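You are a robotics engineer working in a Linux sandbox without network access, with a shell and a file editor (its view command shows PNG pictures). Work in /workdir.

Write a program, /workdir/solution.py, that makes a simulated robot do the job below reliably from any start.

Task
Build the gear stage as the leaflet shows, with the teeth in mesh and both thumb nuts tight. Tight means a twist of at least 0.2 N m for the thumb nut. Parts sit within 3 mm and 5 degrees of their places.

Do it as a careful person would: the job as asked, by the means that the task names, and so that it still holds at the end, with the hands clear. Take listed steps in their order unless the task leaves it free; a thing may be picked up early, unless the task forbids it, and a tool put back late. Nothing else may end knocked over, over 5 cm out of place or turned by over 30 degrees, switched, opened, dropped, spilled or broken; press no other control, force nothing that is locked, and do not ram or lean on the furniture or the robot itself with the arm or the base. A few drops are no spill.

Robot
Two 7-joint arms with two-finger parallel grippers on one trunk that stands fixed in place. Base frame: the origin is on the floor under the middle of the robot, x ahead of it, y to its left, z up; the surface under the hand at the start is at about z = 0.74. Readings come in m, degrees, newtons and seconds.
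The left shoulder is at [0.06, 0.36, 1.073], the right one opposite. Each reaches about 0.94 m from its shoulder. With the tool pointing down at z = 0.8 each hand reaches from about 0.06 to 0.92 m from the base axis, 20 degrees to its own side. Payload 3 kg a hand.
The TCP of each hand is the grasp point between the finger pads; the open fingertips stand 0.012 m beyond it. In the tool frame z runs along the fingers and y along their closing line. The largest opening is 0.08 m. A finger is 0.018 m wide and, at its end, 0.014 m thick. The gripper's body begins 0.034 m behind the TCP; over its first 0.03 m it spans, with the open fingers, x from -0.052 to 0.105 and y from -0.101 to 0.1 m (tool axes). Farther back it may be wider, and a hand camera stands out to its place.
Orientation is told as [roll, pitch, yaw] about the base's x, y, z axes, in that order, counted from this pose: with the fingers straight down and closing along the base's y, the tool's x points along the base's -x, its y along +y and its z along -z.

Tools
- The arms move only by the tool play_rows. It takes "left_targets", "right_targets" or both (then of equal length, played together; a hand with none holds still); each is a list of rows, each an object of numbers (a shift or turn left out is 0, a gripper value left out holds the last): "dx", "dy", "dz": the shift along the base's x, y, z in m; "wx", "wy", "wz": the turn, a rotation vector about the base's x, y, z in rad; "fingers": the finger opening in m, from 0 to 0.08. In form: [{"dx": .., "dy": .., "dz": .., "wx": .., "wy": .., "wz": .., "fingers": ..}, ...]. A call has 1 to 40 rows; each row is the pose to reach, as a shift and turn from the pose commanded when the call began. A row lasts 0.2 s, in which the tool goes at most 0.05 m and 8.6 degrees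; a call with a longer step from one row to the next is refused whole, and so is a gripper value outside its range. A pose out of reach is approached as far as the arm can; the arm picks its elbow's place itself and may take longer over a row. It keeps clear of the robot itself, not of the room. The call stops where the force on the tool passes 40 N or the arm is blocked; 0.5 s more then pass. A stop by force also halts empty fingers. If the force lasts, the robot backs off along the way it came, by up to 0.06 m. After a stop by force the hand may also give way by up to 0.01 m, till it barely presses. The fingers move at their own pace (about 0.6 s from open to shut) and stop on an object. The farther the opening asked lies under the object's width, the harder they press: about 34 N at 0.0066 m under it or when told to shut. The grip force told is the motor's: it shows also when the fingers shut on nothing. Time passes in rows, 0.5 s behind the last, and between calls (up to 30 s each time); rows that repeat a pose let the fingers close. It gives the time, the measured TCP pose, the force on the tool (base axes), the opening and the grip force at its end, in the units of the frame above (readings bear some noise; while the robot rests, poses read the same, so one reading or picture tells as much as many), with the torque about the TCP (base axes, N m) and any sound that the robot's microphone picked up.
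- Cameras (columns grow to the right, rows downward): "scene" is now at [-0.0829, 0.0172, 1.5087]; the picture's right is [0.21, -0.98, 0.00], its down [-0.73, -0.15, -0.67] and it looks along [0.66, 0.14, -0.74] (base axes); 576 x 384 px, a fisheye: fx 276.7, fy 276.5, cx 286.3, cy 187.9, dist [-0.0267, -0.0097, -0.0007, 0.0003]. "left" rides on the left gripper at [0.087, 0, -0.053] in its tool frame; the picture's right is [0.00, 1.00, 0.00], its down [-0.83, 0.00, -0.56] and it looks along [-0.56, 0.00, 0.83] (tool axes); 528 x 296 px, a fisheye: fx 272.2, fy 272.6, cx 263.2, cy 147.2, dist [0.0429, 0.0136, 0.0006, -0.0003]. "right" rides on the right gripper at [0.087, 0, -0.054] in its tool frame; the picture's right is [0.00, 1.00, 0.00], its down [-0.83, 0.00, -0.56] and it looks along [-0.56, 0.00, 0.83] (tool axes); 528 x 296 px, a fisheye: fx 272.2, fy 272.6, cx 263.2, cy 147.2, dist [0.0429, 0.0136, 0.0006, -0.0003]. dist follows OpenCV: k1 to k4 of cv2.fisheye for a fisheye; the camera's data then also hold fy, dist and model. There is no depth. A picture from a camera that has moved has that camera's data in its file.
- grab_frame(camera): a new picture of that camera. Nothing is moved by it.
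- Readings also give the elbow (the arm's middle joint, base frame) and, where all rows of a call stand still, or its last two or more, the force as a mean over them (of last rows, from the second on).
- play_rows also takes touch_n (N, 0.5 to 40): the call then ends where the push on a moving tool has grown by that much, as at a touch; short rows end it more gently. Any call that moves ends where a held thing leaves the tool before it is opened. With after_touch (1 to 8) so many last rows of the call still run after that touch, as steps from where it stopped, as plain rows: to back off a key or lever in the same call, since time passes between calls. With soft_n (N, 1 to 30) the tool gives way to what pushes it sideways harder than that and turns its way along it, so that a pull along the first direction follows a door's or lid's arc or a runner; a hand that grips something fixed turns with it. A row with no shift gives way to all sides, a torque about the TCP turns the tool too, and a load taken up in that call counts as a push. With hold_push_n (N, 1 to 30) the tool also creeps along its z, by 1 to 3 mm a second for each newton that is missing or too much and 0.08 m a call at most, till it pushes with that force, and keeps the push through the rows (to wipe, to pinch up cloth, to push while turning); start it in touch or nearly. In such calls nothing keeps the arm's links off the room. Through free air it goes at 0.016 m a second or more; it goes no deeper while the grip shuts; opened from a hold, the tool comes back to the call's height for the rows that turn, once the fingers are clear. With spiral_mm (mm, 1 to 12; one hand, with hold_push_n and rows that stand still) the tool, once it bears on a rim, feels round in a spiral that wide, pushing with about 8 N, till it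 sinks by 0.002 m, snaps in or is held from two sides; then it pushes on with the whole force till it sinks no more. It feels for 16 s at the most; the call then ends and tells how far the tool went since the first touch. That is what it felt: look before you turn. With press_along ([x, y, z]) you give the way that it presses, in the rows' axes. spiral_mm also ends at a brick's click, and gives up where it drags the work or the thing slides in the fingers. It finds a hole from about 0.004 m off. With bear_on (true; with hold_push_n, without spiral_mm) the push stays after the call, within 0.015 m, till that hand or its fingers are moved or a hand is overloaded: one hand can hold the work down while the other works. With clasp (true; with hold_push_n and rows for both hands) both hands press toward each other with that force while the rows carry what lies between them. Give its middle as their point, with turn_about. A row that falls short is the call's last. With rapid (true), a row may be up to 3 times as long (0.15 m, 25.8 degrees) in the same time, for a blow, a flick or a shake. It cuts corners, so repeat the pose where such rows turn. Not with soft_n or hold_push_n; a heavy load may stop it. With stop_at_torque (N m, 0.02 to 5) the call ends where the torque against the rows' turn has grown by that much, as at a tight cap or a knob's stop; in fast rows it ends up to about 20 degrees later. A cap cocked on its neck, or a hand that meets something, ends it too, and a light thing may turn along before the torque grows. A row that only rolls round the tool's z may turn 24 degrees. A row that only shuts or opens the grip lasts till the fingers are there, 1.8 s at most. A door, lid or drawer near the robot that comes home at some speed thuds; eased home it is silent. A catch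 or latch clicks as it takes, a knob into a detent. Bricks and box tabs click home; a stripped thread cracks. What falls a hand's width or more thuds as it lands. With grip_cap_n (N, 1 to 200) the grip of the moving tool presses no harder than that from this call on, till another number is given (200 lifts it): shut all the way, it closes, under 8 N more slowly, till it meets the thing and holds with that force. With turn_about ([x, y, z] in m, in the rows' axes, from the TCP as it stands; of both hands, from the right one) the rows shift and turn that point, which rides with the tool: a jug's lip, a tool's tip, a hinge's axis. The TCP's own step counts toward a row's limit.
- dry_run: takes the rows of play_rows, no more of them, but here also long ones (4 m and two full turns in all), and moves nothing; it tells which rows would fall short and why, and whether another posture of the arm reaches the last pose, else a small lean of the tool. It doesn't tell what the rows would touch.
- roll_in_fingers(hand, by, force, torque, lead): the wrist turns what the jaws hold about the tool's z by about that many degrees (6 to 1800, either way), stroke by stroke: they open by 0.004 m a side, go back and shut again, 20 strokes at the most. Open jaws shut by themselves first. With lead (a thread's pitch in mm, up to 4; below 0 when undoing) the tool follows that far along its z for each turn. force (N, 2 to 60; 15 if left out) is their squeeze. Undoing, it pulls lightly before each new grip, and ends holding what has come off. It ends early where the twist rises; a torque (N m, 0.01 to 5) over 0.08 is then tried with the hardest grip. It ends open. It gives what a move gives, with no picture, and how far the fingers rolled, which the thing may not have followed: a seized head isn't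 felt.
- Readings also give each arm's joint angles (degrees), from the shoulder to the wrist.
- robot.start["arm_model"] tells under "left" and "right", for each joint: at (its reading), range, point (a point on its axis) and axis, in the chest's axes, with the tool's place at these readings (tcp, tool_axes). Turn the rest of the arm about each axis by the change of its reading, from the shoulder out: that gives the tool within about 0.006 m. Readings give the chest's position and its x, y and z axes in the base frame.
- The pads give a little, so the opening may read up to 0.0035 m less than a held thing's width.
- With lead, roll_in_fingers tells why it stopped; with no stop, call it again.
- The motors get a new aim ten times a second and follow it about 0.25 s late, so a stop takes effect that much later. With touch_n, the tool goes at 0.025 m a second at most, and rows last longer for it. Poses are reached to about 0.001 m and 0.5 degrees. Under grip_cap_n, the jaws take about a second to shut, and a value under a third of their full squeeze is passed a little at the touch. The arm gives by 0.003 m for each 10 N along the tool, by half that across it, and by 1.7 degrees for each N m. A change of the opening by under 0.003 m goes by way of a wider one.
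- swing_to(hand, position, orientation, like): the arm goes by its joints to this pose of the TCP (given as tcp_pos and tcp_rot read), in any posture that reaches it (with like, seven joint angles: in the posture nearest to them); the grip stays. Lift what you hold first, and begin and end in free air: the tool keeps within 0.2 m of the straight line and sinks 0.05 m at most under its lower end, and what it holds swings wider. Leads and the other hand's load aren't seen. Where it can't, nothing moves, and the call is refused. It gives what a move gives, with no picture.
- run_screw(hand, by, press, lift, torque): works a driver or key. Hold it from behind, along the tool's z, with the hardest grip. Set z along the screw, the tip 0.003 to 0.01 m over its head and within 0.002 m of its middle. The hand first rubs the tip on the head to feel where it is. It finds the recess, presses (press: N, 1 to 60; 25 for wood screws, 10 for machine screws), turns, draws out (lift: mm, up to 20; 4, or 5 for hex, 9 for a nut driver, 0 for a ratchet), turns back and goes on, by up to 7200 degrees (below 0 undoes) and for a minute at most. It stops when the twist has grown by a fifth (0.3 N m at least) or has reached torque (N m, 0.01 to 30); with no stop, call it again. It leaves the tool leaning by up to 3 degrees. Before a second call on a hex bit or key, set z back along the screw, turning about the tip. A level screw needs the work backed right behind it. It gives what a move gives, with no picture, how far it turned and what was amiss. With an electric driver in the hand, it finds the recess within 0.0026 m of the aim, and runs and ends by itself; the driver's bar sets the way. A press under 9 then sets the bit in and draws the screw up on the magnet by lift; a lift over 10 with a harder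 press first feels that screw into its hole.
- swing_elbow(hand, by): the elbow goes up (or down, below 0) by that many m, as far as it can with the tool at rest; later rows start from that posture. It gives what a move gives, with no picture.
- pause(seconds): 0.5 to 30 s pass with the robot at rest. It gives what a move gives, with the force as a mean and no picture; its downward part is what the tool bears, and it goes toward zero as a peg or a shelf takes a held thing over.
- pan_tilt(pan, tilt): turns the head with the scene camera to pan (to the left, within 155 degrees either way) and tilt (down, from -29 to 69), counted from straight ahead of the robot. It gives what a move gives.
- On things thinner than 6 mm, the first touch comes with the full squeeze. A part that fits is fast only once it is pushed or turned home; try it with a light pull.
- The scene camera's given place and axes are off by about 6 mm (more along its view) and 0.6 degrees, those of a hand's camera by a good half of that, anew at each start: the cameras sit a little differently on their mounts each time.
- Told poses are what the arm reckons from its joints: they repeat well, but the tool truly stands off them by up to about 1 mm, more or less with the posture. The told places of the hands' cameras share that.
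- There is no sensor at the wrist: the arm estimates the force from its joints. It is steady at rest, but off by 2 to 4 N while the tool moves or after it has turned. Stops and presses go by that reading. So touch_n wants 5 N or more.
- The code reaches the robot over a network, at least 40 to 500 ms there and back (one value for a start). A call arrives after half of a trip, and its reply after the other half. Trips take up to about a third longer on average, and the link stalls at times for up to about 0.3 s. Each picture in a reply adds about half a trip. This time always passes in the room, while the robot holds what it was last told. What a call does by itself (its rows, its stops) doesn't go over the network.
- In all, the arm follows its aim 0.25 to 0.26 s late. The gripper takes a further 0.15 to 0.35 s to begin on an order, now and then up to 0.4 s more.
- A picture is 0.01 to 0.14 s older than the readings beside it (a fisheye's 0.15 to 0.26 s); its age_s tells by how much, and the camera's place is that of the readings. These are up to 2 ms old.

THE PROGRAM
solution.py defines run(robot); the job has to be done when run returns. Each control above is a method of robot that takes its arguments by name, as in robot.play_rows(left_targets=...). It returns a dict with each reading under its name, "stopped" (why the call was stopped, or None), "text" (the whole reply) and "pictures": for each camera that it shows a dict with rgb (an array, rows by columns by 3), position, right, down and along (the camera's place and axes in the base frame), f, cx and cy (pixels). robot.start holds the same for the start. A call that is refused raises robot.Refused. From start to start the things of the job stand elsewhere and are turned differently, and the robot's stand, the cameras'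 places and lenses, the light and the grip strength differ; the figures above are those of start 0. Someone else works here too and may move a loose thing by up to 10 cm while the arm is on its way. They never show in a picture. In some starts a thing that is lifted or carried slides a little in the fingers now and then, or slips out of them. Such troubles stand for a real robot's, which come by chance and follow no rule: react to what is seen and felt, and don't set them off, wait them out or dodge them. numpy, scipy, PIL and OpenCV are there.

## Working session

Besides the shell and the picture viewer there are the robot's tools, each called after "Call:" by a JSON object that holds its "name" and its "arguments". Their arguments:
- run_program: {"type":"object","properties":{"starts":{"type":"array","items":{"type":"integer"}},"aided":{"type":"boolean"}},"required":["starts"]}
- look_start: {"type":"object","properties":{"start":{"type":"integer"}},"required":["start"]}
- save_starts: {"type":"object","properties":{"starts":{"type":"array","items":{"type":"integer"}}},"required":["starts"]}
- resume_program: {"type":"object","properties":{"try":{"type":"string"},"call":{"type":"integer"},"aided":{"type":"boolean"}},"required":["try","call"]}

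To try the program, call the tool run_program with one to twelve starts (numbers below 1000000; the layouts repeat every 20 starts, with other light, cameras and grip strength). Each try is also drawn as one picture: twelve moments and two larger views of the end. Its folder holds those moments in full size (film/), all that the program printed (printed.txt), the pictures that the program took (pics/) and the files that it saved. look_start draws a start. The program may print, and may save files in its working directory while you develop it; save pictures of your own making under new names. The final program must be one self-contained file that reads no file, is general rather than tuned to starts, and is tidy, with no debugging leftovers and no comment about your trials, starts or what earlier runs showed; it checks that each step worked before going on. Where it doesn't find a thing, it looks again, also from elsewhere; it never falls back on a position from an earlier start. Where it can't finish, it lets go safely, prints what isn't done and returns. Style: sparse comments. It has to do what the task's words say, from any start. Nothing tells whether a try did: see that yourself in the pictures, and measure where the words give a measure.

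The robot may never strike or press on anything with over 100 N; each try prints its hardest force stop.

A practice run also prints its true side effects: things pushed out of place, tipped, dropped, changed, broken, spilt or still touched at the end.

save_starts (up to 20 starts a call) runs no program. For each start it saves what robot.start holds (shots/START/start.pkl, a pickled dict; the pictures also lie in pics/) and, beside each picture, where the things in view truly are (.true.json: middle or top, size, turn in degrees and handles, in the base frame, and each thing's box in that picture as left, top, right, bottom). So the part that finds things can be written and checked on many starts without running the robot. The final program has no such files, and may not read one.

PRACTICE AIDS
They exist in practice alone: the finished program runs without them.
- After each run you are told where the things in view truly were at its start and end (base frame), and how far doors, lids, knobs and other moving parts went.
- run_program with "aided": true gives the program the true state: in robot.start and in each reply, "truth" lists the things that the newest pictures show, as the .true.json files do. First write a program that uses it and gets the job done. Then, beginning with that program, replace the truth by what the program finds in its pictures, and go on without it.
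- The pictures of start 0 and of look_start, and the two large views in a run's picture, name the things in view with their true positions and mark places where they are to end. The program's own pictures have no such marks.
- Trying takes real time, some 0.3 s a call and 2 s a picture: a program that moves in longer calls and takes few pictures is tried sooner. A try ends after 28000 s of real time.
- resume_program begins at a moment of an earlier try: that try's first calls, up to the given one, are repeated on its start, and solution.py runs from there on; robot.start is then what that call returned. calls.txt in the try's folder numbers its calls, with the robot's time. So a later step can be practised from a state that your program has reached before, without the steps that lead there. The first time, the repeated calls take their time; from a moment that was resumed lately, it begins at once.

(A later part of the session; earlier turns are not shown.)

```bash
cd /workdir && ls src && wc -l src/*.py && cat build.sh
```

```text
a_geom.py
b_room.py
c_view.py
d_kit.py
e_parts.py
f_hand.py
g_plan.py
h_job.py
  126 src/a_geom.py
   99 src/b_room.py
  199 src/c_view.py
   98 src/d_kit.py
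  263 src/e_parts.py
  140 src/f_hand.py
  354 src/g_plan.py
  613 src/h_job.py
 1892 total
#!/bin/bash
cd /workdir; cat src/*.py > solution.py; [ "$1" = final ] || cat devhook.py $@ >> solution.py; python3 -c "import ast;ast.parse(open('solution.py').read())"; python3 -m pyflakes solution.py 2>/dev/null | head; wc -l solution.py
```

```bash
cd /workdir && cat src/h_job.py
```

```text
def seat_of(kind, xy, foot):
    return Frame((*xy, foot + HALVES[kind]))


# The leaflet's steps: a kind of part, the places along the plate that take one, and the height of its foot there.
STEPS = [(kind, [seat_of(kind, (0, y), foot) for y in places]) for kind, places, foot in (
    ("pin", AXLES.values(), PLATE_TOP),
    ("pinion", [AXLES["motor"]], BUSH_TOP), ("short spacer", [AXLES["output"]], BUSH_TOP),
    ("double gear", [AXLES["middle"]], BUSH_TOP), ("output gear", [AXLES["output"]], BUSH_TOP + 0.011),
    ("long spacer", [AXLES["motor"]], BUSH_TOP + 0.010), ("short spacer", [AXLES["middle"]], BUSH_TOP + 0.021),
    ("bar", [0.0], SHOULDER), ("nut", STUDS, SHOULDER + 0.008))]
HOLDER_SEATS = [seat_of("pin", xy, BOARD_TOP) for xy in HOLDERS]
THREAD, THREAD_PITCH, STROKE, NUT_GRIP, TIGHT = 0.0075, 0.00125, 175, 28, 0.2
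SEEN = 0.22
# Sideways shifts with which a part that does not go in feels for its way.
PECKS = np.vstack([(0, 0), circle(0.001, sides=6)[[0, 3, 1, 4, 2, 5]], circle(0.0022, sides=12)])


def family(kind):
    return ("long spacer", "short spacer") if "spacer" in kind else (kind,)


def fit_to_insert(hold, lean):
    """Whether a part can go to its place as it is held, or must first be set down; one that leant may be held askew."""
    if hold.kind == "pin":
        return lean_of(-hold.frame.axis) < 70 and hold.frame.pos @ hold.frame.axis < -0.005
    return hold.plain and lean < {"nut": 1, "short spacer": 1, "long spacer": 1, "bar": 16}.get(hold.kind, 90)


def least_score(kind):
    """What a part in a socket must score to count as seen; an empty socket is more like some parts than others."""
    return 0.25 if kind in ("pin", "bar", "nut") else 0.12


class Crew:
    """Both arms: one works while the other waits at its side."""

    def __init__(self, robot):
        self.robot, self.hands = robot, [Hand(robot, side) for side in ("left", "right")]
        self.hand, self.out, self.plates, self.bench, self.hold = None, list(self.hands), {}, None, None

    def use(self, hand):
        self.park(but=hand if abs(hand.swivel) < 95 else None)
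        self.hand, self.out, self.bench.plate = hand, [hand], self.plates[hand]

    def park(self, but=None):
        for self.hand in [hand for hand in self.out if hand is not but]:
            hand, pos = self.hand, np.multiply(PARKING, (1, self.hand.sign, 1))
            try:
                self.travel(pos, (0, 0, 0))
            except Trouble:
                if np.linalg.norm(hand.pos - pos) > 0.25:
                    raise
            if abs(hand.swivel - PARKED_JOINTS[2]) > 25 or np.linalg.norm(hand.pos - pos) > 0.01:
                hand.unwind(pos)
            self.out.remove(hand)

    def handiest(self, point, goal=None):
        """The hand for a thing at the point that is to go to the goal."""
        def cost(hand):
            leans = turn(np.outer((0, 0.45, -0.45), unit(np.cross(UP, point - hand.shoulder)))) @ TOOL_DOWN
            here = min(*hand.strain(Frame([point] * 3, leans)) + (0, 1, 1), 3 + np.linalg.norm(point - hand.shoulder))
            there = 0 if goal is None else min(hand.strain(Frame(goal, TOOL_DOWN)), 2)
            failures = sum(np.linalg.norm((pos - point)[:2]) < 0.1 for pos, _ in hand.failed)
            return here + there + 0.4 * failures + 0.1 * (hand is not self.hand)

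        return min(self.hands, key=cost)

    def holding(self):
        return self.hold is not None and self.hand.grips(self.hold.width)

    def check_hold(self):
        if self.hold and not self.holding():
            raise Trouble(f"the {self.hold.kind} is not in the fingers")

    def check(self, done, what):
        self.check_hold()
        if not done:
            raise Trouble(f"{what} ({self.hand.reply['stopped'] or 'out of reach'})")

    def skin(self):
        """Points on the hand and on what it holds."""
        if self.hold is None:
            return OPEN_HAND
        kind, frame, width, _ = self.hold
        return np.vstack([COARSE_BODY, finger_skin(width, width)[::3], frame.out(RIMS[kind])])

    def travel(self, pos, angles, fingers=None):
        hand, goal = self.hand, (np.array(pos, float), np.array(angles, float))
        corners = route(hand, self.bench, goal, self.skin())
        if self.hold:
            done = hand.go(*corners[0], step=0.02) and (len(corners) == 1 or hand.go(*goal, via=corners[1:-1], step=0.03))
        else:
            done = hand.go(*goal, via=corners[:-1], fingers=fingers)
        if not done and (self.holding() or not self.hold):
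            hand.failed.append(goal)
        self.check(done and hand.settle(), "the way was not free")

    def lift(self):
        """Up above the studs; where the arm cannot rise straight, also toward the middle of its reach."""
        hand = self.hand
        for aside in (0, 0.05):
            height = TABLE_Z + STUD_TOP + 0.02 - hand.tool.out(self.skin())[:, 2].min()
            inward = unit((hand.shoulder + (0.45, 0, 0) - hand.pos) * (1, 1, 0))
            done = height < 0.002 or hand.go(hand.pos + height * UP + aside * inward, step=0.02)
            if done or hand.reply["stopped"]:
                return self.check(done, "the lift was stopped")
        raise Trouble("the arm cannot rise")

    def let_go(self):
        self.hand.grip(self.hand.read("opening") + 0.011)
        self.hold = None

    def look_at(self, point, looks, taken=(), **options):
        for _ in range(3):
            pose = viewpoint(self.hand, self.bench, point, looks, taken, **options)
            try:
                self.travel(*pose, fingers=0.08)
                return self.hand.look()
            except Trouble as trouble:
                print(trouble)
                self.lift()
        raise Trouble(f"no look at {np.round(point, 2)}")

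    def look_at_all(self, wishes):
        """The views that can be had of (point, looks, heading)."""
        views = []
        for point, looks, heading in wishes:
            try:
                views.append(self.look_at(point, looks, heading=heading))
            except Trouble as trouble:
                print(trouble)
        return views

    def shift_plate(self, plate):
        """Each arm sees the plate a little differently; all follow its move."""
        change = plate.times(self.bench.plate.inverse())
        self.plates = {hand: change.times(old) for hand, old in self.plates.items()}
        self.bench.plate = plate


class Finder(Crew):
    """Finds the kit, the leaflet and the parts."""

    def __init__(self, robot):
        super().__init__(robot)
        self.hints, self.refuted, self.first_plates = [], [], {}

    def find_kit(self):
        views = []
        for x, pitch in ((0.42, 5), (0.52, -5), (0.36, 15)):
            for hand in self.hands:
                hand.go((x, 0.25 * hand.sign, 1.1), (0, pitch, 0), fingers=0.08, via=[(np.append(hand.pos[:2], 1.08), None)])
            views += [hand.look() for hand in self.hands]
            kit_score, kit = locate(KIT_OUTLINE, KIT_PROBES, views, (0.52, 0), (0.2, 0.3))
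            leaflet_score, leaflet = locate(LEAFLET_OUTLINE, leaflet_probes(), views, kit.out((0.31, 0, 0)), (0.12, 0.3))
            if kit_score > 0.65 and leaflet_score > 0.4:
                self.bench, self.plates = Bench(kit, leaflet), dict.fromkeys(self.hands, kit)
                return
        raise Stuck("the kit and its leaflet were not found")

    def overview(self, heading):
        """Views of this hand's half of the table."""
        sign = self.hand.sign
        places = np.multiply([(-0.04, 0.3), (0.2, 0.3), (0.2, 0.09), (-0.04, 0.09)], (1, sign))
        points = self.bench.board.out(raised(places, BOARD_TOP))
        return self.look_at_all([(point, FAR_LOOKS, heading * sign) for point in points])

    def calibrate(self, views):
        middle = self.bench.plate.out((0, 0, PLATE_TOP))
        for looks in (NEAR_LOOKS[:3], NEAR_LOOKS[3:]):
            views = views + self.look_at_all([(middle, looks, self.hand.sign * yaw) for yaw in (30, -45, -120, -195)])
            score, self.plates[self.hand] = calibrate(views, self.bench.plate)
            if score > 0.35:
                return
        raise Stuck("the gear plate is not clearly seen")

    def take_stock(self):
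        self.find_kit()
        views = []
        for hand in self.hands[::-1]:
            self.use(hand)
            own = self.overview(0)
            self.calibrate(own)
            views += [view.without([]) for view in own]
        bench, self.first_plates = self.bench, dict(self.plates)
        bench.board = bench.plate = self.plates[self.hand]
        bench.leaflet = fit_level(LEAFLET_OUTLINE, views, bench.leaflet, 0.004)[1]
        self.note([Part("pin", bench.board.times(seat), 1.0) for seat in HOLDER_SEATS], 3)
        self.note([Part("bar", bench.board.times(seat_of("bar", (BAR_X, 0), BAR_REST)), 1.0)], 1)
        spots = self.table_spots()
        spots = spots[bench.fixtures()[0].distance(raised(spots, TABLE_Z + 0.01)) > 0.005]
        for kind, count in (("output gear", 1), ("double gear", 1), ("pinion", 1), ("short spacer", 3), ("nut", 2)):
            self.note(self.scan(kind, views, spots, count + 2), count)

    def find_plate(self):
        """Looks where the plate is now, first from afar and then from close by."""
        def looks(kinds, count):
            views = []
            for _ in range(count):
                views.append(self.look_at(bench.plate.out((0, 0, PLATE_TOP)), kinds, views))
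            return views

        self.use(self.handiest(self.bench.plate.pos))
        bench, known = self.bench, self.bench.plate
        outline = BRIDGED_OUTLINE if "bar" in dict(bench.built) else PLATE_OUTLINE
        score, plate = locate(outline, PLATE_PROBES, looks(FAR_LOOKS, 2), known.pos, 0.12)
        self.shift_plate(plate if score > 0.5 else known)
        views = [view.without(bench.parts()) for view in looks(NEAR_LOOKS, 3)]
        score, plate = fit_level(PLATE_OUTLINE, views, bench.plate, 0.003)
        self.shift_plate(plate if score > 0.3 else known)

    def table_spots(self):
        spots = self.bench.board.out(raised(grid((TABLE_X - 0.07, 0), np.subtract(TABLE_HALF, (0.074, 0.1))), 0.015))
        local = self.bench.leaflet.into(spots)
        reached = np.isfinite([hand.strain(Frame(spots - (back, 0, 0), TOOL_DOWN)) for hand in self.hands for back in (0, 0.08)])
        return spots[((local[:, 0] < 0) | (np.abs(local[:, 1]) > LEAFLET_HALF)) & reached.any(0), :2]

    def note(self, parts, count):
        """Keeps all as hints, and the likely ones as things in the way."""
        self.hints = parts + self.hints
        self.bench.loose += [part for rank, part in enumerate(parts) if rank < count or part.score > SEEN]

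    def forget(self, part):
        self.hints = [other for other in self.hints if other is not part]
        self.bench.loose = [other for other in self.bench.loose if other is not part]

    def sockets(self, kind):
        """The frames at which a part of that kind could stand in a hole or on a pin or stud."""
        def stack(y):
            return [(name, seat) for name, seat in self.bench.built if abs(seat.pos[1] - y) < 0.001]

        if kind in ("pin", "bar", "nut"):
            seats = [seat for seat in dict(STEPS)[kind] if kind == "bar" or not stack(seat.pos[1])]
        else:
            feet = {y: max([BUSH_TOP] + [seat.pos[2] + HALVES[name] for name, seat in stack(y) if name != "pin"])
                    for y in AXLES.values()}
            seats = [seat_of(kind, (0, y), foot) for y, foot in {**feet, **dict.fromkeys(STUDS, SHOULDER)}.items()]
        return [*map(self.bench.plate.times, seats), *map(self.bench.board.times, HOLDER_SEATS if kind == "pin" else ())]

    def scan(self, kind, views, spots, most, close=False):
        """New parts of the kind's family near the spots, the likeliest first."""
        bench = self.bench
        relief, found = bench.relief(kind), []
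        others = bench.fixtures()[1:] + bench.parts() if kind == "pin" or not close else []
        others += [] if close else bench.prints() + leaflet_solids(bench.leaflet)[:1]
        masked = [view.without(others) for view in views]
        refuted = [part.frame.pos for part in self.refuted if part.kind in family(kind) and not close]
        tries = most + min(len(refuted), 6)
        for name in family(kind):
            for score, frame in search(name, masked, relief, spots, tries):
                found.append(Part(name, rested(name, frame, relief), score))
            for frame in self.sockets(name):
                near = showing(views, frame.pos[None])
                taken = any(np.linalg.norm(part.frame.pos - frame.pos) < 0.01 for part in bench.loose)
                if near and not taken and np.linalg.norm(spots - frame.pos[:2], axis=1).min() < 0.005:
                    score, frame = fit_standing(name, near, frame)
                    found += [Part(name, frame, score + 0.05)] if score > least_score(name) + 0.04 else []
        parts = []
        doubts = [sum(np.linalg.norm(pos - part.frame.pos) < 0.02 for pos in refuted) for part in found]
        found = [part._replace(score=part.score * 0.6 ** doubt) for part, doubt in zip(found, doubts)]
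        for part in sorted(found, key=lambda part: -part.score):
            if all(np.linalg.norm(part.frame.pos - other.frame.pos) > 0.015 for other in parts):
                parts.append(part)
        return parts[:1 if kind == "bar" else most]

    def look_around(self, kind, point):
        point = np.append(point[:2], TABLE_Z + 0.015)
        self.use(self.handiest(point))
        views = [self.look_at(point, FAR_LOOKS)]
        views.append(self.look_at(point, FAR_LOOKS, views))
        spots = self.table_spots()
        self.note(self.scan(kind, views, spots[np.linalg.norm(spots - point[:2], axis=1) < 0.14], 2), 0)

    def survey(self, kind, heading):
        views = []
        for hand in sorted(self.hands, key=lambda hand: hand is not self.hand):
            self.use(hand)
            views += self.overview(heading)
        self.note(self.scan(kind, views, self.table_spots(), 3), 0)

    def inspect(self, hint):
        """The part that close looks from two sides show at the hint, or None."""
        views, point, reach = [], hint.frame.pos, (0.1, 0.005) if hint.kind == "bar" else (0.018, 0.003)
        for _ in range(4):
            views.append(self.look_at(point, NEAR_LOOKS, views, but=hint))
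            if len(views) > 1:
                self.forget(hint)
                part = next(iter(self.scan(hint.kind, views[-2:], grid(point, *reach), 1, close=True)), None)
                if part is None or part.score < 0.1:
                    return None
                if np.linalg.norm((part.frame.pos - point)[:2]) > 0.04:
                    point = part.frame.pos
                elif part.score > SEEN + 0.05 and (part.kind == "pin" or fit_standing(part.kind, views[-1:], part.frame)[0] > 0.1):
                    self.note([part], 1)
                    return part
        return None

    def nearest_seat(self, seats, part):
        return min(seats, key=lambda seat: np.linalg.norm(self.bench.plate.out(seat.pos) - part.frame.pos))

    def find(self, kind, seats):
        """A part of that kind, seen from close by the hand that is best placed to take it to one of the seats."""
        checked = []
        for heading in (None, 0, -60, 50):
            if heading is not None:
                self.survey(kind, heading)
            while hints := [part for part in self.hints if part.kind in family(kind) and part not in checked]:
                hint = min(hints, key=lambda part: (part.kind != kind, part not in self.bench.loose))
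                expected = hint in self.bench.loose and (heading is None or hint.score > 0.3)
                self.use(self.handiest(hint.frame.pos, self.bench.plate.out(self.nearest_seat(seats, hint).pos)))
                part = self.inspect(hint)
                if part is None:
                    self.refuted.append(hint)
                    if expected:
                        self.look_around(kind, hint.frame.pos)
                elif part.kind == kind:
                    return part
                checked.append(part)
        raise Stuck(f"no {kind} was found")


class Builder(Finder):
    """Picks the parts up and puts them in their places."""

    def __init__(self, robot):
        super().__init__(robot)
        self.undone, self.picked = [kind for kind, seats in STEPS for _ in seats], None

    def give_up_on(self, part):
        self.hand.failed.append((part.frame.pos, self.hand.angles))
        raise Trouble(f"the {self.hand.side} hand cannot get at it where it lies")

    def reach_down(self, pose, opening):
        hand, (pos, angles) = self.hand, pose
        self.travel(pos + 0.07 * UP, angles, fingers=opening)
        self.check(hand.go(pos + 0.03 * UP, step=0.02), "the way down was not free")
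        if hand.feel(pos[2]):
            hand.rise(0.0007)
            if hand.pos[2] > pos[2] + 0.003:
                hand.failed.append(pose)
                raise Trouble("the fingers met something on their way down")

    def reach_for(self, part):
        """Brings the open fingers round a part; returns the hold that they will have."""
        grasp = choose_grasp(self.hand, self.bench, part) or self.give_up_on(part)
        self.reach_down(grasp.pose, grasp.opening)
        self.forget(part)
        return grasp.hold

    def shove(self, bar):
        """Pushes the bar with the shut fingers to where the hand has room to grip it."""
        hand = self.hand
        pose, push = plan_shove(hand, self.bench, bar) or self.give_up_on(bar)
        self.reach_down(pose, 0.0)
        start, gap = hand.pos, 0.003 * unit(push)
        if not hand.go(start + gap + push, step=0.005, touch_n=12):
            hand.failed.append(pose)
        hand.go(hand.pos - gap)
        there = bar.frame.nudged([*(hand.pos - start), 0, 0, 0])
        swept = np.linspace(bar.frame.out(RIMS["bar"]), there.out(RIMS["bar"]), 20).reshape(-1, 3)
        for part in [part for part in self.bench.loose if clearance(swept, solids_of(part.kind, part.frame)) < 0]:
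            self.forget(part)
        self.note([bar._replace(frame=there)], 1)
        self.lift()

    def pick(self, part):
        hand = self.hand
        self.hold, self.picked = self.reach_for(part), part
        hand.grip(0.0)
        self.check_hold()
        step, _ = way_out(self.bench, self.hold, hand.tool)
        self.check(not step.any() or hand.go(hand.pos + step, step=0.005), "it is caught")

    def reckon(self, view):
        """Updates the hold by a view of the fingers."""
        score, frame = fit_held(self.hold.kind, view, self.hold.frame)
        if score > 0.1:
            self.hold = self.hold._replace(frame=frame)

    def follow_plate(self, view):
        held = solids_of(self.hold.kind, view.tool.times(self.hold.frame))
        views, plate = [view.without(self.bench.parts() + held)], self.bench.plate
        score, fit = fit_level(PLATE_OUTLINE, views, plate, 0.003)
        if score > 0.4 and score > borne_out(PLATE_OUTLINE, views, plate[None], 0)[0] + 0.2:
            self.shift_plate(fit)

    def insert(self, seat, mouth):
        """Lowers the held part till it stands at the seat; at the height of the mouth its hole or its foot must find its way."""
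        hand, kind, first = self.hand, self.hold.kind, self.hold
        pose = plan_seating(hand, self.bench, first, self.bench.plate.times(seat))
        if pose is None:
            raise Trouble("it cannot be put in as it is held")
        depth = mouth - (seat.pos[2] - HALVES[kind])
        self.travel(pose[0] + (depth + 0.022) * UP, pose[1])
        view = hand.look()
        self.reckon(view)
        if kind not in ("bar", "nut"):
            self.follow_plate(view)
        goal = self.bench.plate.times(seat)
        axes = tool_axes(pose[1]) @ first.frame.axes @ self.hold.frame.axes.T
        angles = hand.stances(Frame([pose[0]], [axes]))[0][0]
        pos, lowest = goal.pos - axes @ self.hold.frame.pos, (goal.pos - axes @ first.frame.pos)[2]
        self.check(hand.go(pos + (depth + 0.008) * UP, angles, step=0.01), "the way down was not free")
        shifts, force = list(PECKS), 8
        for _ in range(len(PECKS) + 8):
            hand.feel(min(lowest, pos[2]) - 0.003, force)
            self.check_hold()
            if hand.tool.out(self.hold.frame.pos)[2] > goal.pos[2] + 0.002:
                self.reckon(hand.look())
            short = hand.tool.out(self.hold.frame.pos)[2] - goal.pos[2]
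            if short < 0.002:
                return
            if "gear" in kind and short < 0.013:
                # Tooth stands on tooth: turn a little, and ease away from the other gear, since the pins have play.
                clear, apart = hand.pos + 0.0025 * UP, pos - 0.0015 * goal.axes[:, 1]
                hand.go(clear + (apart - clear) * (0.3, 0.3, 0), hand.angles + (0, 0, 2.2), via=[(clear, None)])
                force = 8
            elif shifts:
                clear = hand.pos + max(depth + 0.002 - short, 0.002) * UP
                hand.go(np.append(pos[:2] + shifts.pop(0), clear[2]), via=[(clear, None)], step=0.01)
                force = 13
            else:
                break
        raise Trouble(f"it stops {short * 1000:.0f} mm above its place")

    def lay_down(self):
        """Sets the held part down where it can be gripped anew from above."""
        hand, hold, bench = self.hand, self.hold, self.bench
        if hold.kind == "pin" and hold.plain:
            for frame in map(bench.board.times, HOLDER_SEATS):
                if clearance(frame.pos[None], bench.parts()) > 0.01 and plan_seating(hand, bench, hold, frame):
                    self.insert(bench.plate.inverse().times(frame), HOLDER_TOP)
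                    return self.leave(frame.pos)
        on_side, on_foot = (laying(hold, side)[1] for side in (True, False))
        pose = plan_laying(hand, bench, hold, on_side < (30 if hold.kind == "pin" else on_foot - 20), self.hands)
        if pose is None:
            raise Stuck(f"there is no room to set the {hold.kind} down")
        self.travel(pose[0] + 0.06 * UP, pose[1])
        self.check(hand.go(pose[0] + 0.016 * UP, step=0.02), "the way down was not free")
        hand.feel(pose[0][2] - 0.003, force=6)
        return self.leave(hand.tool.out(hold.frame.pos))

    def leave(self, pos):
        part = Part(self.hold.kind, Frame(pos), 1.0)
        self.let_go()
        self.note([part], 1)
        return part

    def turn_nut(self, degrees, pos, pace):
        """Grips the nut, turns it clockwise and lets go; returns the twist that the letting go relieved."""
        hand, width = self.hand, GRIPS["nut"][1]
        hand.grip(0.0, grip_cap_n=NUT_GRIP)
        gripped = hand.grips(width)
        turned = gripped and hand.go(pos, hand.angles - (0, 0, degrees), degrees=pace)
        wound = hand.read("ft_torque")[2]
        hand.grip(width + 0.011)
        if not gripped:
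            raise Trouble("it is not between the fingers")
        return (wound - hand.read("ft_torque")[2]) * turned

    def screw(self, seat, height):
        """Runs the nut between the open fingers down from that height, till they slip on it, and measures its twist."""
        hand, sink, twist = self.hand, THREAD_PITCH * STROKE / 360, 0.0
        low = np.append(hand.pos[:2], TABLE_Z + seat.pos[2] + GRIPS["nut"][0])
        start = (0, 0, hand.easy_yaw(low) + STROKE / 2)
        for _ in range(4):
            self.check(hand.go(low + height * UP, start), "the turn was stopped")
            for level in np.arange(height, -0.001, -sink):
                self.check(hand.go(angles=start, degrees=22), "the turn was stopped")
                self.turn_nut(STROKE, low + max(level - sink, 0) * UP, 22)
            # The fingers bear the most twist on a flat of the knurl, so short turns try every phase.
            for _ in range(14):
                twist = max(twist, self.turn_nut(2.3, low, 1.2))
                if twist > TIGHT + 0.02:
                    return
            height = 0.001
        if twist < TIGHT / 2:
            raise Trouble("it does not get tight")
        if twist < TIGHT:
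            print(f"Not sure that a nut is tight: the fingers slip on it at {twist:.2f} N m.")

    def seated(self, part):
        """Whether a look, or more from other sides, shows the part where it was left."""
        views = [self.hand.look()]
        while True:
            score, frame = fit_standing(part.kind, views, part.frame)
            off = frame.pos - part.frame.pos
            if score > least_score(part.kind) and np.hypot(*off[:2]) < 0.0025 and -0.004 < off[2] < 0.0025:
                return True
            if len(views) == 3:
                return False
            views.append(self.look_at(part.frame.pos, NEAR_LOOKS, views, but=part))

    def attempt(self, kind, seats):
        """Fetches a part and brings it nearer to its place; returns the seat if it is now there."""
        part = self.find(kind, seats)
        seat, height = self.nearest_seat(seats, part), THREAD * (kind == "nut")
        off, lean = self.bench.plate.into(part.frame.pos) - seat.pos, lean_of(part.frame.axis)
        if lean > 1 or np.hypot(*off[:2]) > 0.006 or off[2] > height + 0.002:
            if kind == "bar" and not choose_grasp(self.hand, self.bench, part):
                return self.shove(part)
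            self.pick(part)
            if not fit_to_insert(self.hold, lean):
                self.lay_down()
                return self.lift()
            mouth = BUSH_TOP if kind == "pin" else STUD_TOP if kind in ("bar", "nut") else PIN_TOP
            self.insert(seat.nudged([0, 0, height, 0, 0, 0]), mouth)
            part = self.leave(self.bench.plate.out(seat.pos))
        elif kind == "nut":
            self.reach_for(part)
            part, height = Part(kind, self.bench.plate.times(seat), 1.0), max(off[2], 0)
            self.note([part], 1)
        if kind == "nut":
            self.screw(seat, height)
        self.lift()
        if kind == "nut":
            # The twist can shift the plate.
            self.find_plate()
            self.forget(part)
            part = part._replace(frame=self.bench.plate.times(seat))
            self.note([part], 1)
        if not self.seated(part):
            raise Trouble("it is not seen in its place")
        self.forget(part)
        return seat

    def recover(self):
        """Leaves the hand empty and clear, and looks for what may have moved."""
        lost, place = None if self.holding() else self.hold, self.hand.pos
        if lost:
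            self.let_go()
        self.lift()
        if self.hold:
            self.lay_down()
            self.lift()
        if lost and np.linalg.norm((place - self.picked.frame.pos)[:2]) < 0.03:
            return self.note([self.picked], 1)
        if lost:
            self.look_around(lost.kind, place)
        self.find_plate()

    def install(self, kind, seats):
        upset = False
        for _ in range(12):
            try:
                if upset:
                    self.recover()
                upset, seat = False, self.attempt(kind, seats)
                if seat:
                    return seat
            except (Trouble, self.robot.Refused) as trouble:
                print(f"{kind}: {trouble}")
                upset = True
        raise Stuck(f"the {kind} would not go in its place")

    def put_plate_back(self):
        """Slides the finished stage, by its bar, to where the plate stood at first."""
        bench, hold = self.bench, plain_holds("bar")[0]
        for _ in range(2):
            hand, studs = self.hand, bench.plate.out([(0, y, 0) for y in STUDS])
            back = self.first_plates[hand].times(bench.plate.inverse())
            pose = plan_seating(hand, bench, hold, bench.plate.times(dict(bench.built)["bar"]))
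            if pose is None or np.linalg.norm(back.out(studs) - studs, axis=1).max() < 0.0015:
                return
            self.reach_down(pose, hold.width + 0.014)
            hand.grip(0.0)
            hand.go(back.out(hand.pos), hand.angles + (0, 0, back.yaw), step=0.003, degrees=1, touch_n=20)
            self.let_go()
            self.lift()
            self.find_plate()

    def build(self):
        self.take_stock()
        for kind, seats in STEPS:
            free = list(seats)
            while free:
                seat = self.install(kind, free)
                free.remove(seat)
                self.bench.built.append((kind, seat))
                self.undone.remove(kind)
            for part in [part for part in self.hints if not set(family(part.kind)) & set(self.undone)]:
                self.forget(part)
        self.put_plate_back()

    def finish(self):
        """Sets down what is still held and takes the hands clear."""
        def set_down():
            if self.holding():
                self.lift()
                self.lay_down()

        def open_fingers():
            if self.hold:
                self.let_go()

        for step in (set_down, open_fingers, self.lift, self.park) if self.bench and self.hand else ():
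            try:
                step()
            except Exception as problem:
                print(problem)


def run(robot):
    builder = Builder(robot)
    try:
        builder.build()
        print("The gear stage is built.")
    except Exception as problem:
        print(f"Stopped: {problem}. Not in place: {', '.join(builder.undone) or 'the plate'}.")
    builder.finish()
```

```bash
cd /workdir && ./build.sh && cat devhook.py && cat src/f_hand.py && cat brief.sh
```

```text
1968 solution.py


import pickle, time, traceback, resource
LOG, PICS = open("log.txt", "w"), []
def log(*a):
    print(*[np.round(x, 4) if isinstance(x, (np.ndarray, float, np.floating)) else x for x in a], file=LOG, flush=True)
np.set_printoptions(suppress=True, linewidth=200)
TRUTH, NAMES = {}, {'pinion': 'brass pinion', 'nut': 'thumb nut', 'pin': 'axle pin', 'bar': 'bridge bar'}
def truth_of(kind, pos):
    T = [t for t in TRUTH.get('now') or [] if t['name'] == NAMES.get(kind, kind)]
    if not T: return ''
    t = min(T, key=lambda t: np.linalg.norm(t['centre'] - pos))
    return 'err %s tilt %s' % (np.round((pos - t['centre']) * 1e3, 1), t['tilt'])
class Spy:
    def __init__(s, r): s.r, s.start, s.Refused, s.n, s.t, s.last = r, r.start, r.Refused, 0, 0, r.start
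    def __getattr__(s, name):
        def call(**k):
            s.n += 1; out = getattr(s.r, name)(**k); s.t = out.get('t', s.t)
            if name == 'grab_frame':
                TRUTH['now'] = out.get('truth'); side = k['camera']
                PICS.append(('%d' % s.n, side, out['pictures'][side], out.get('truth'), {a: b for a, b in s.last.items() if a not in ('pictures', 'text', 'truth', 'arm_model')}))
                log('   #%d pic %d %s' % (s.n, len(PICS) - 1, side))
            else:
                s.last = out; side = k.get('hand') or ('left' if 'left_targets' in k else 'right')
                opts = {a: b for a, b in k.items() if 'targets' not in a}; extra = [l for l in out['text'].split('\n') if not l.startswith(('t:', 'left_', 'right_', 'chest', 'head', 'left joints', 'right joints', 'stops so far'))]
                log('   #%d t%.0f' % (s.n, s.t), side[0], opts or '', *[out[side + '_' + a] for a in ('tcp_pos', 'tcp_rot', 'opening', 'ft_force')], 'q3', out[side + '_joint angles'][2], 'ez', out[side + '_elbow'][2], ' | '.join(extra)[:400])
            return out
        return call
def spy(owner, name, show):
    f = owner[name] if isinstance(owner, dict) else getattr(owner, name)
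    def g(*a, **k):
        t = time.process_time(); r = f(*a, **k); log(name.upper(), *show(r, *a), 'cpu %.1f' % (time.process_time() - t)); return r
    owner.__setitem__(name, g) if isinstance(owner, dict) else setattr(owner, name, g)
def pt(p): return '%s %.2f %s lean %.0f %s' % (p.kind, p.score, np.round(p.frame.pos, 4), lean_of(p.frame.axis), truth_of(p.kind, p.frame.pos))
GL = globals()
spy(GL, 'locate', lambda r, *a: (r[0], r[1].pos, r[1].yaw))
spy(GL, 'calibrate', lambda r, v, k: (r[0], r[1].pos, r[1].yaw, 'mount', (v[0].eye.mount.pos - v[0].eye.told.pos) * 1e3, truth_of('gear plate', r[1].pos), MOUNTS.__setitem__(len(MOUNTS), (v[0].eye.mount.pos, v[0].eye.mount.axes, r[1].pos, r[1].axes))))
MOUNTS = {}
spy(Finder, 'scan', lambda r, s, kind, *a: (kind, *['\n      ' + pt(p) for p in r]))
spy(GL, 'choose_grasp', lambda g, h, b, p: (h.side, p.kind) + ((g.cost, g.hold.plain, g.hold.frame.pos, g.opening, *g.pose) if g else (None,)))
spy(GL, 'fit_held', lambda r, kind, v, h: (kind, r[0], (r[1].pos - h.pos) * 1e3, 'tip %.1f' % np.degrees(np.arccos(min(1, r[1].axis @ h.axis))), truth_of(kind, v.tool.out(r[1].pos))))
spy(GL, 'fit_standing', lambda r, kind, v, f: (kind, len(v), r[0], (r[1].pos - f.pos) * 1e3, truth_of(kind, r[1].pos)))
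_follow = Builder.follow_plate
def follow(s, view):
    views, kit = [view.without(s.bench.parts() + solids_of(s.hold.kind, view.tool.times(s.hold.frame)))], s.bench.plate
    score, fit = fit_level(PLATE_OUTLINE, views, kit, 0.003)
    log('KIT', score, float(borne_out(PLATE_OUTLINE, views, kit[None], 0)[0]), (fit.pos - kit.pos) * 1e3, fit.yaw - kit.yaw); _follow(s, view)
Builder.follow_plate = follow
spy(Builder, 'turn_nut', lambda r, s, d, *a: (d, r))
spy(Finder, 'find_plate', lambda r, s: (s.bench.plate.pos, s.bench.plate.yaw))
_astray = Hand.astray
def astray(s, limit):
    r = _astray(s, limit)
    if r and limit > 0.001: log('OFFSET', (s.tool.pos - s.pos) * 1e3, np.abs(s.tool.axes - tool_axes(s.angles)).max())
    return r
Hand.astray = astray
_attempt = Builder.attempt
def attempt(s, kind, seats):
    log('ATTEMPT', kind, 't', s.robot.t)
    try: r = _attempt(s, kind, seats)
    except Trouble as e: log('TROUBLE', kind, e); raise
    log('DONE' if r else 'AGAIN', kind); return r
Builder.attempt = attempt
_build = Builder.build
def build(s):
    try: _build(s)
    except Exception as e:
        log('FAILED', traceback.format_exc() if not isinstance(e, (Stuck, Trouble)) else e); raise
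Builder.build = build
_run = run
def run(robot):
    r = Spy(robot)
    try: _run(r)
    except Exception: log(traceback.format_exc()); print(traceback.format_exc()[-600:])
    print('t %.0f calls %d pics %d cpu %.0f mem %d' % (r.t, r.n, len(PICS), time.process_time(), resource.getrusage(0).ru_maxrss // 1024))
    pickle.dump((PICS, MOUNTS), open('log.pkl', 'wb'))


PARKING, PARKED_JOINTS = (0.35, 0.75, 1.06), [-15, -12, -37, 131, -9, 59, -47]


class Trouble(Exception):
    """A step did not go as it should."""


class Stuck(Exception):
    """The job cannot go on."""


class Hand:
    """One arm, with the pose last commanded: a position and (roll, pitch, yaw), the yaw not wrapped."""

    def __init__(self, robot, side):
        self.robot, self.side, self.reply, self.eye = robot, side, robot.start, None
        self.sign = 1 if side == "left" else -1
        model = robot.start["arm_model"][side]
        self.shoulder = np.array(model["point"][0]) + robot.start["chest position"]
        self.wrist_range = model["range"][6]
        self.failed = []
        self.resync()

    def read(self, name):
        return self.reply[f"{self.side}_{name}"]

    @property
    def tool(self):
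        return Frame(self.read("tcp_pos"), tool_axes(self.read("tcp_rot")))

    def azimuth(self, pos):
        return np.degrees(np.arctan2(pos[..., 1] - self.shoulder[1], pos[..., 0] - self.shoulder[0]))

    def easy_yaw(self, pos):
        """The yaw at which the wrist is in the middle of its range."""
        return self.azimuth(pos) + self.sign * np.mean(self.wrist_range)

    def resync(self):
        self.pos, self.angles = np.array(self.read("tcp_pos")), np.array(self.read("tcp_rot"))
        by_wrist = self.azimuth(self.pos) + self.sign * self.read("joint angles")[6]
        self.angles[2] += 360 * round((by_wrist - self.angles[2]) / 360)

    def strain(self, tools):
        """A cost that grows near the arm's shortest and longest reach and near the other shoulder, and is infinite beyond."""
        wrist = tools.pos - 0.21 * tools.axis
        own, other = (np.linalg.norm(wrist[..., :2] - self.shoulder[:2] * (1, side), axis=-1) for side in (1, -1))
        height = wrist[..., 2] - self.shoulder[2]
        near, far = np.hypot(own - 0.088, height.clip(0)), np.hypot(own - 0.088, height)
        cost = np.interp(near, (0.205, 0.26, 0.45), (1.0, 0.05, 0.0)) + np.interp(far, (0.45, 0.66, 0.71), (0.0, 0.15, 1.0))
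        return np.where((near > 0.205) & (far < 0.71) & (other > 0.18), cost + np.interp(other, (0.18, 0.22), (0.6, 0.0)), np.inf)

    def stances(self, tools):
        """The angles for each tool frame, and what it costs to take it."""
        angles = Rotation.from_matrix(tools.axes @ TOOL_DOWN).as_euler("xyz", degrees=True)
        middle = self.easy_yaw(tools.pos)
        twist = (angles[:, 2] - middle + 180) % 360 - 180
        angles[:, 2] = middle + twist
        spare = np.ptp(self.wrist_range) / 2 - np.abs(twist) - 0.3 * lean_of(-tools.axis)
        cost = self.strain(tools) + np.abs(angles[:, 2] - self.angles[2]) / 1000 + np.clip(40 - spare, 0, None) / 200
        for pos, bad in self.failed:
            cost += 0.7 * np.exp(-np.linalg.norm(tools.pos - pos, axis=1) / 0.05 - np.linalg.norm(angles - bad, axis=1) / 40)
        return angles, np.where(spare > 15, cost, np.inf)

    def play(self, poses, fingers=None, **options):
        """Plays poses as rows; tells whether they all ran."""
        for first in range(0, len(poses), 22):
            batch, start, rows = poses[first:first + 22], tool_axes(self.angles), []
            for pos, angles in batch:
                spin = Rotation.from_matrix(tool_axes(angles) @ start.T).as_rotvec()
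                rows.append(dict(zip(("dx", "dy", "dz", "wx", "wy", "wz"), map(float, (*(pos - self.pos), *spin)))))
                if fingers is not None:
                    rows[-1]["fingers"] = float(np.clip(fingers, 0, 0.08))
            self.reply = self.robot.play_rows(**{f"{self.side}_targets": rows}, **options)
            stopped = self.reply["stopped"] or ("out of reach" in self.reply["text"] and "out of reach")
            if stopped and "row's line" in stopped and "touch_n" in options:
                way = unit(batch[-1][0] - self.pos)
                self.pos = self.pos + way * ((self.tool.pos - self.pos) @ way)
            elif stopped:
                self.resync()
            else:
                self.pos, self.angles = batch[-1]
            if stopped:
                return False
        return True

    def go(self, pos=None, angles=None, fingers=None, step=0.04, degrees=8, via=(), **options):
        poses, here = [], (self.pos, self.angles)
        for there in (*via, (pos, angles)):
            there = [np.array(old if new is None else new, float) for old, new in zip(here, there)]
            poses += between(here, there, step, degrees)
            here = there
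        return self.play(poses, fingers, **options)

    def astray(self, limit):
        tool = self.tool
        return max(np.linalg.norm(tool.pos - self.pos), np.abs(tool.axes - tool_axes(self.angles)).max() / 12) > limit

    def settle(self):
        """Lets the arm come to rest in free air, and makes up for a commanded pose that gave way at an earlier stop."""
        goal = self.pos, self.angles
        if self.astray(0.0007) and not self.play([goal]):
            return False
        if self.astray(0.0015):
            self.resync()
            return self.go(*goal)
        return True

    def rise(self, height):
        return self.go(self.pos + height * UP, step=0.02)

    def feel(self, z, force=8):
        """Goes slowly down to that height; tells whether it touched something on the way."""
        return not self.go(np.append(self.pos[:2], z), step=0.003, touch_n=force)

    def grip(self, opening, **options):
        self.play([(self.pos, self.angles)], opening, **options)

    def grips(self, width):
        return -0.0045 < self.read("opening") - width < 0.002

    @property
    def swivel(self):
        """The turn of the upper arm, which drifts as the hand moves about."""
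        return self.read("joint angles")[2]

    def unwind(self, pos):
        self.reply = self.robot.swing_to(hand=self.side, position=list(pos), orientation=[0, 0, 0], like=PARKED_JOINTS)
        self.resync()

    def look(self):
        picture = self.robot.grab_frame(camera=self.side)["pictures"][self.side]
        self.eye = self.eye or Eye(picture)
        return View(picture, self.eye, self.read("tcp_pos"), self.read("opening"))


def between(a, b, step, degrees):
    count = int(max(1, np.ceil(np.linalg.norm(b[0] - a[0]) / step), np.ceil(np.abs(b[1] - a[1]).sum() / degrees)))
    return [(a[0] + (b[0] - a[0]) * f, a[1] + (b[1] - a[1]) * f) for f in np.arange(1, count + 1) / count]
#!/bin/bash
# brief.sh run [from-pattern]: the log without plain moves
grep -v "^   #[0-9]* pic" runs/$1/log.txt | grep -v "^TURN_NUT" | awk '/^   #/{ if ($0 ~ /left the tool|stopped|reach|spiral|touch:|felt/) print; next } {print}' | sed 's/np.float64//g; s/ cpu [0-9.]*//; s/  */ /g' | cut -c1-${2:-190}
```

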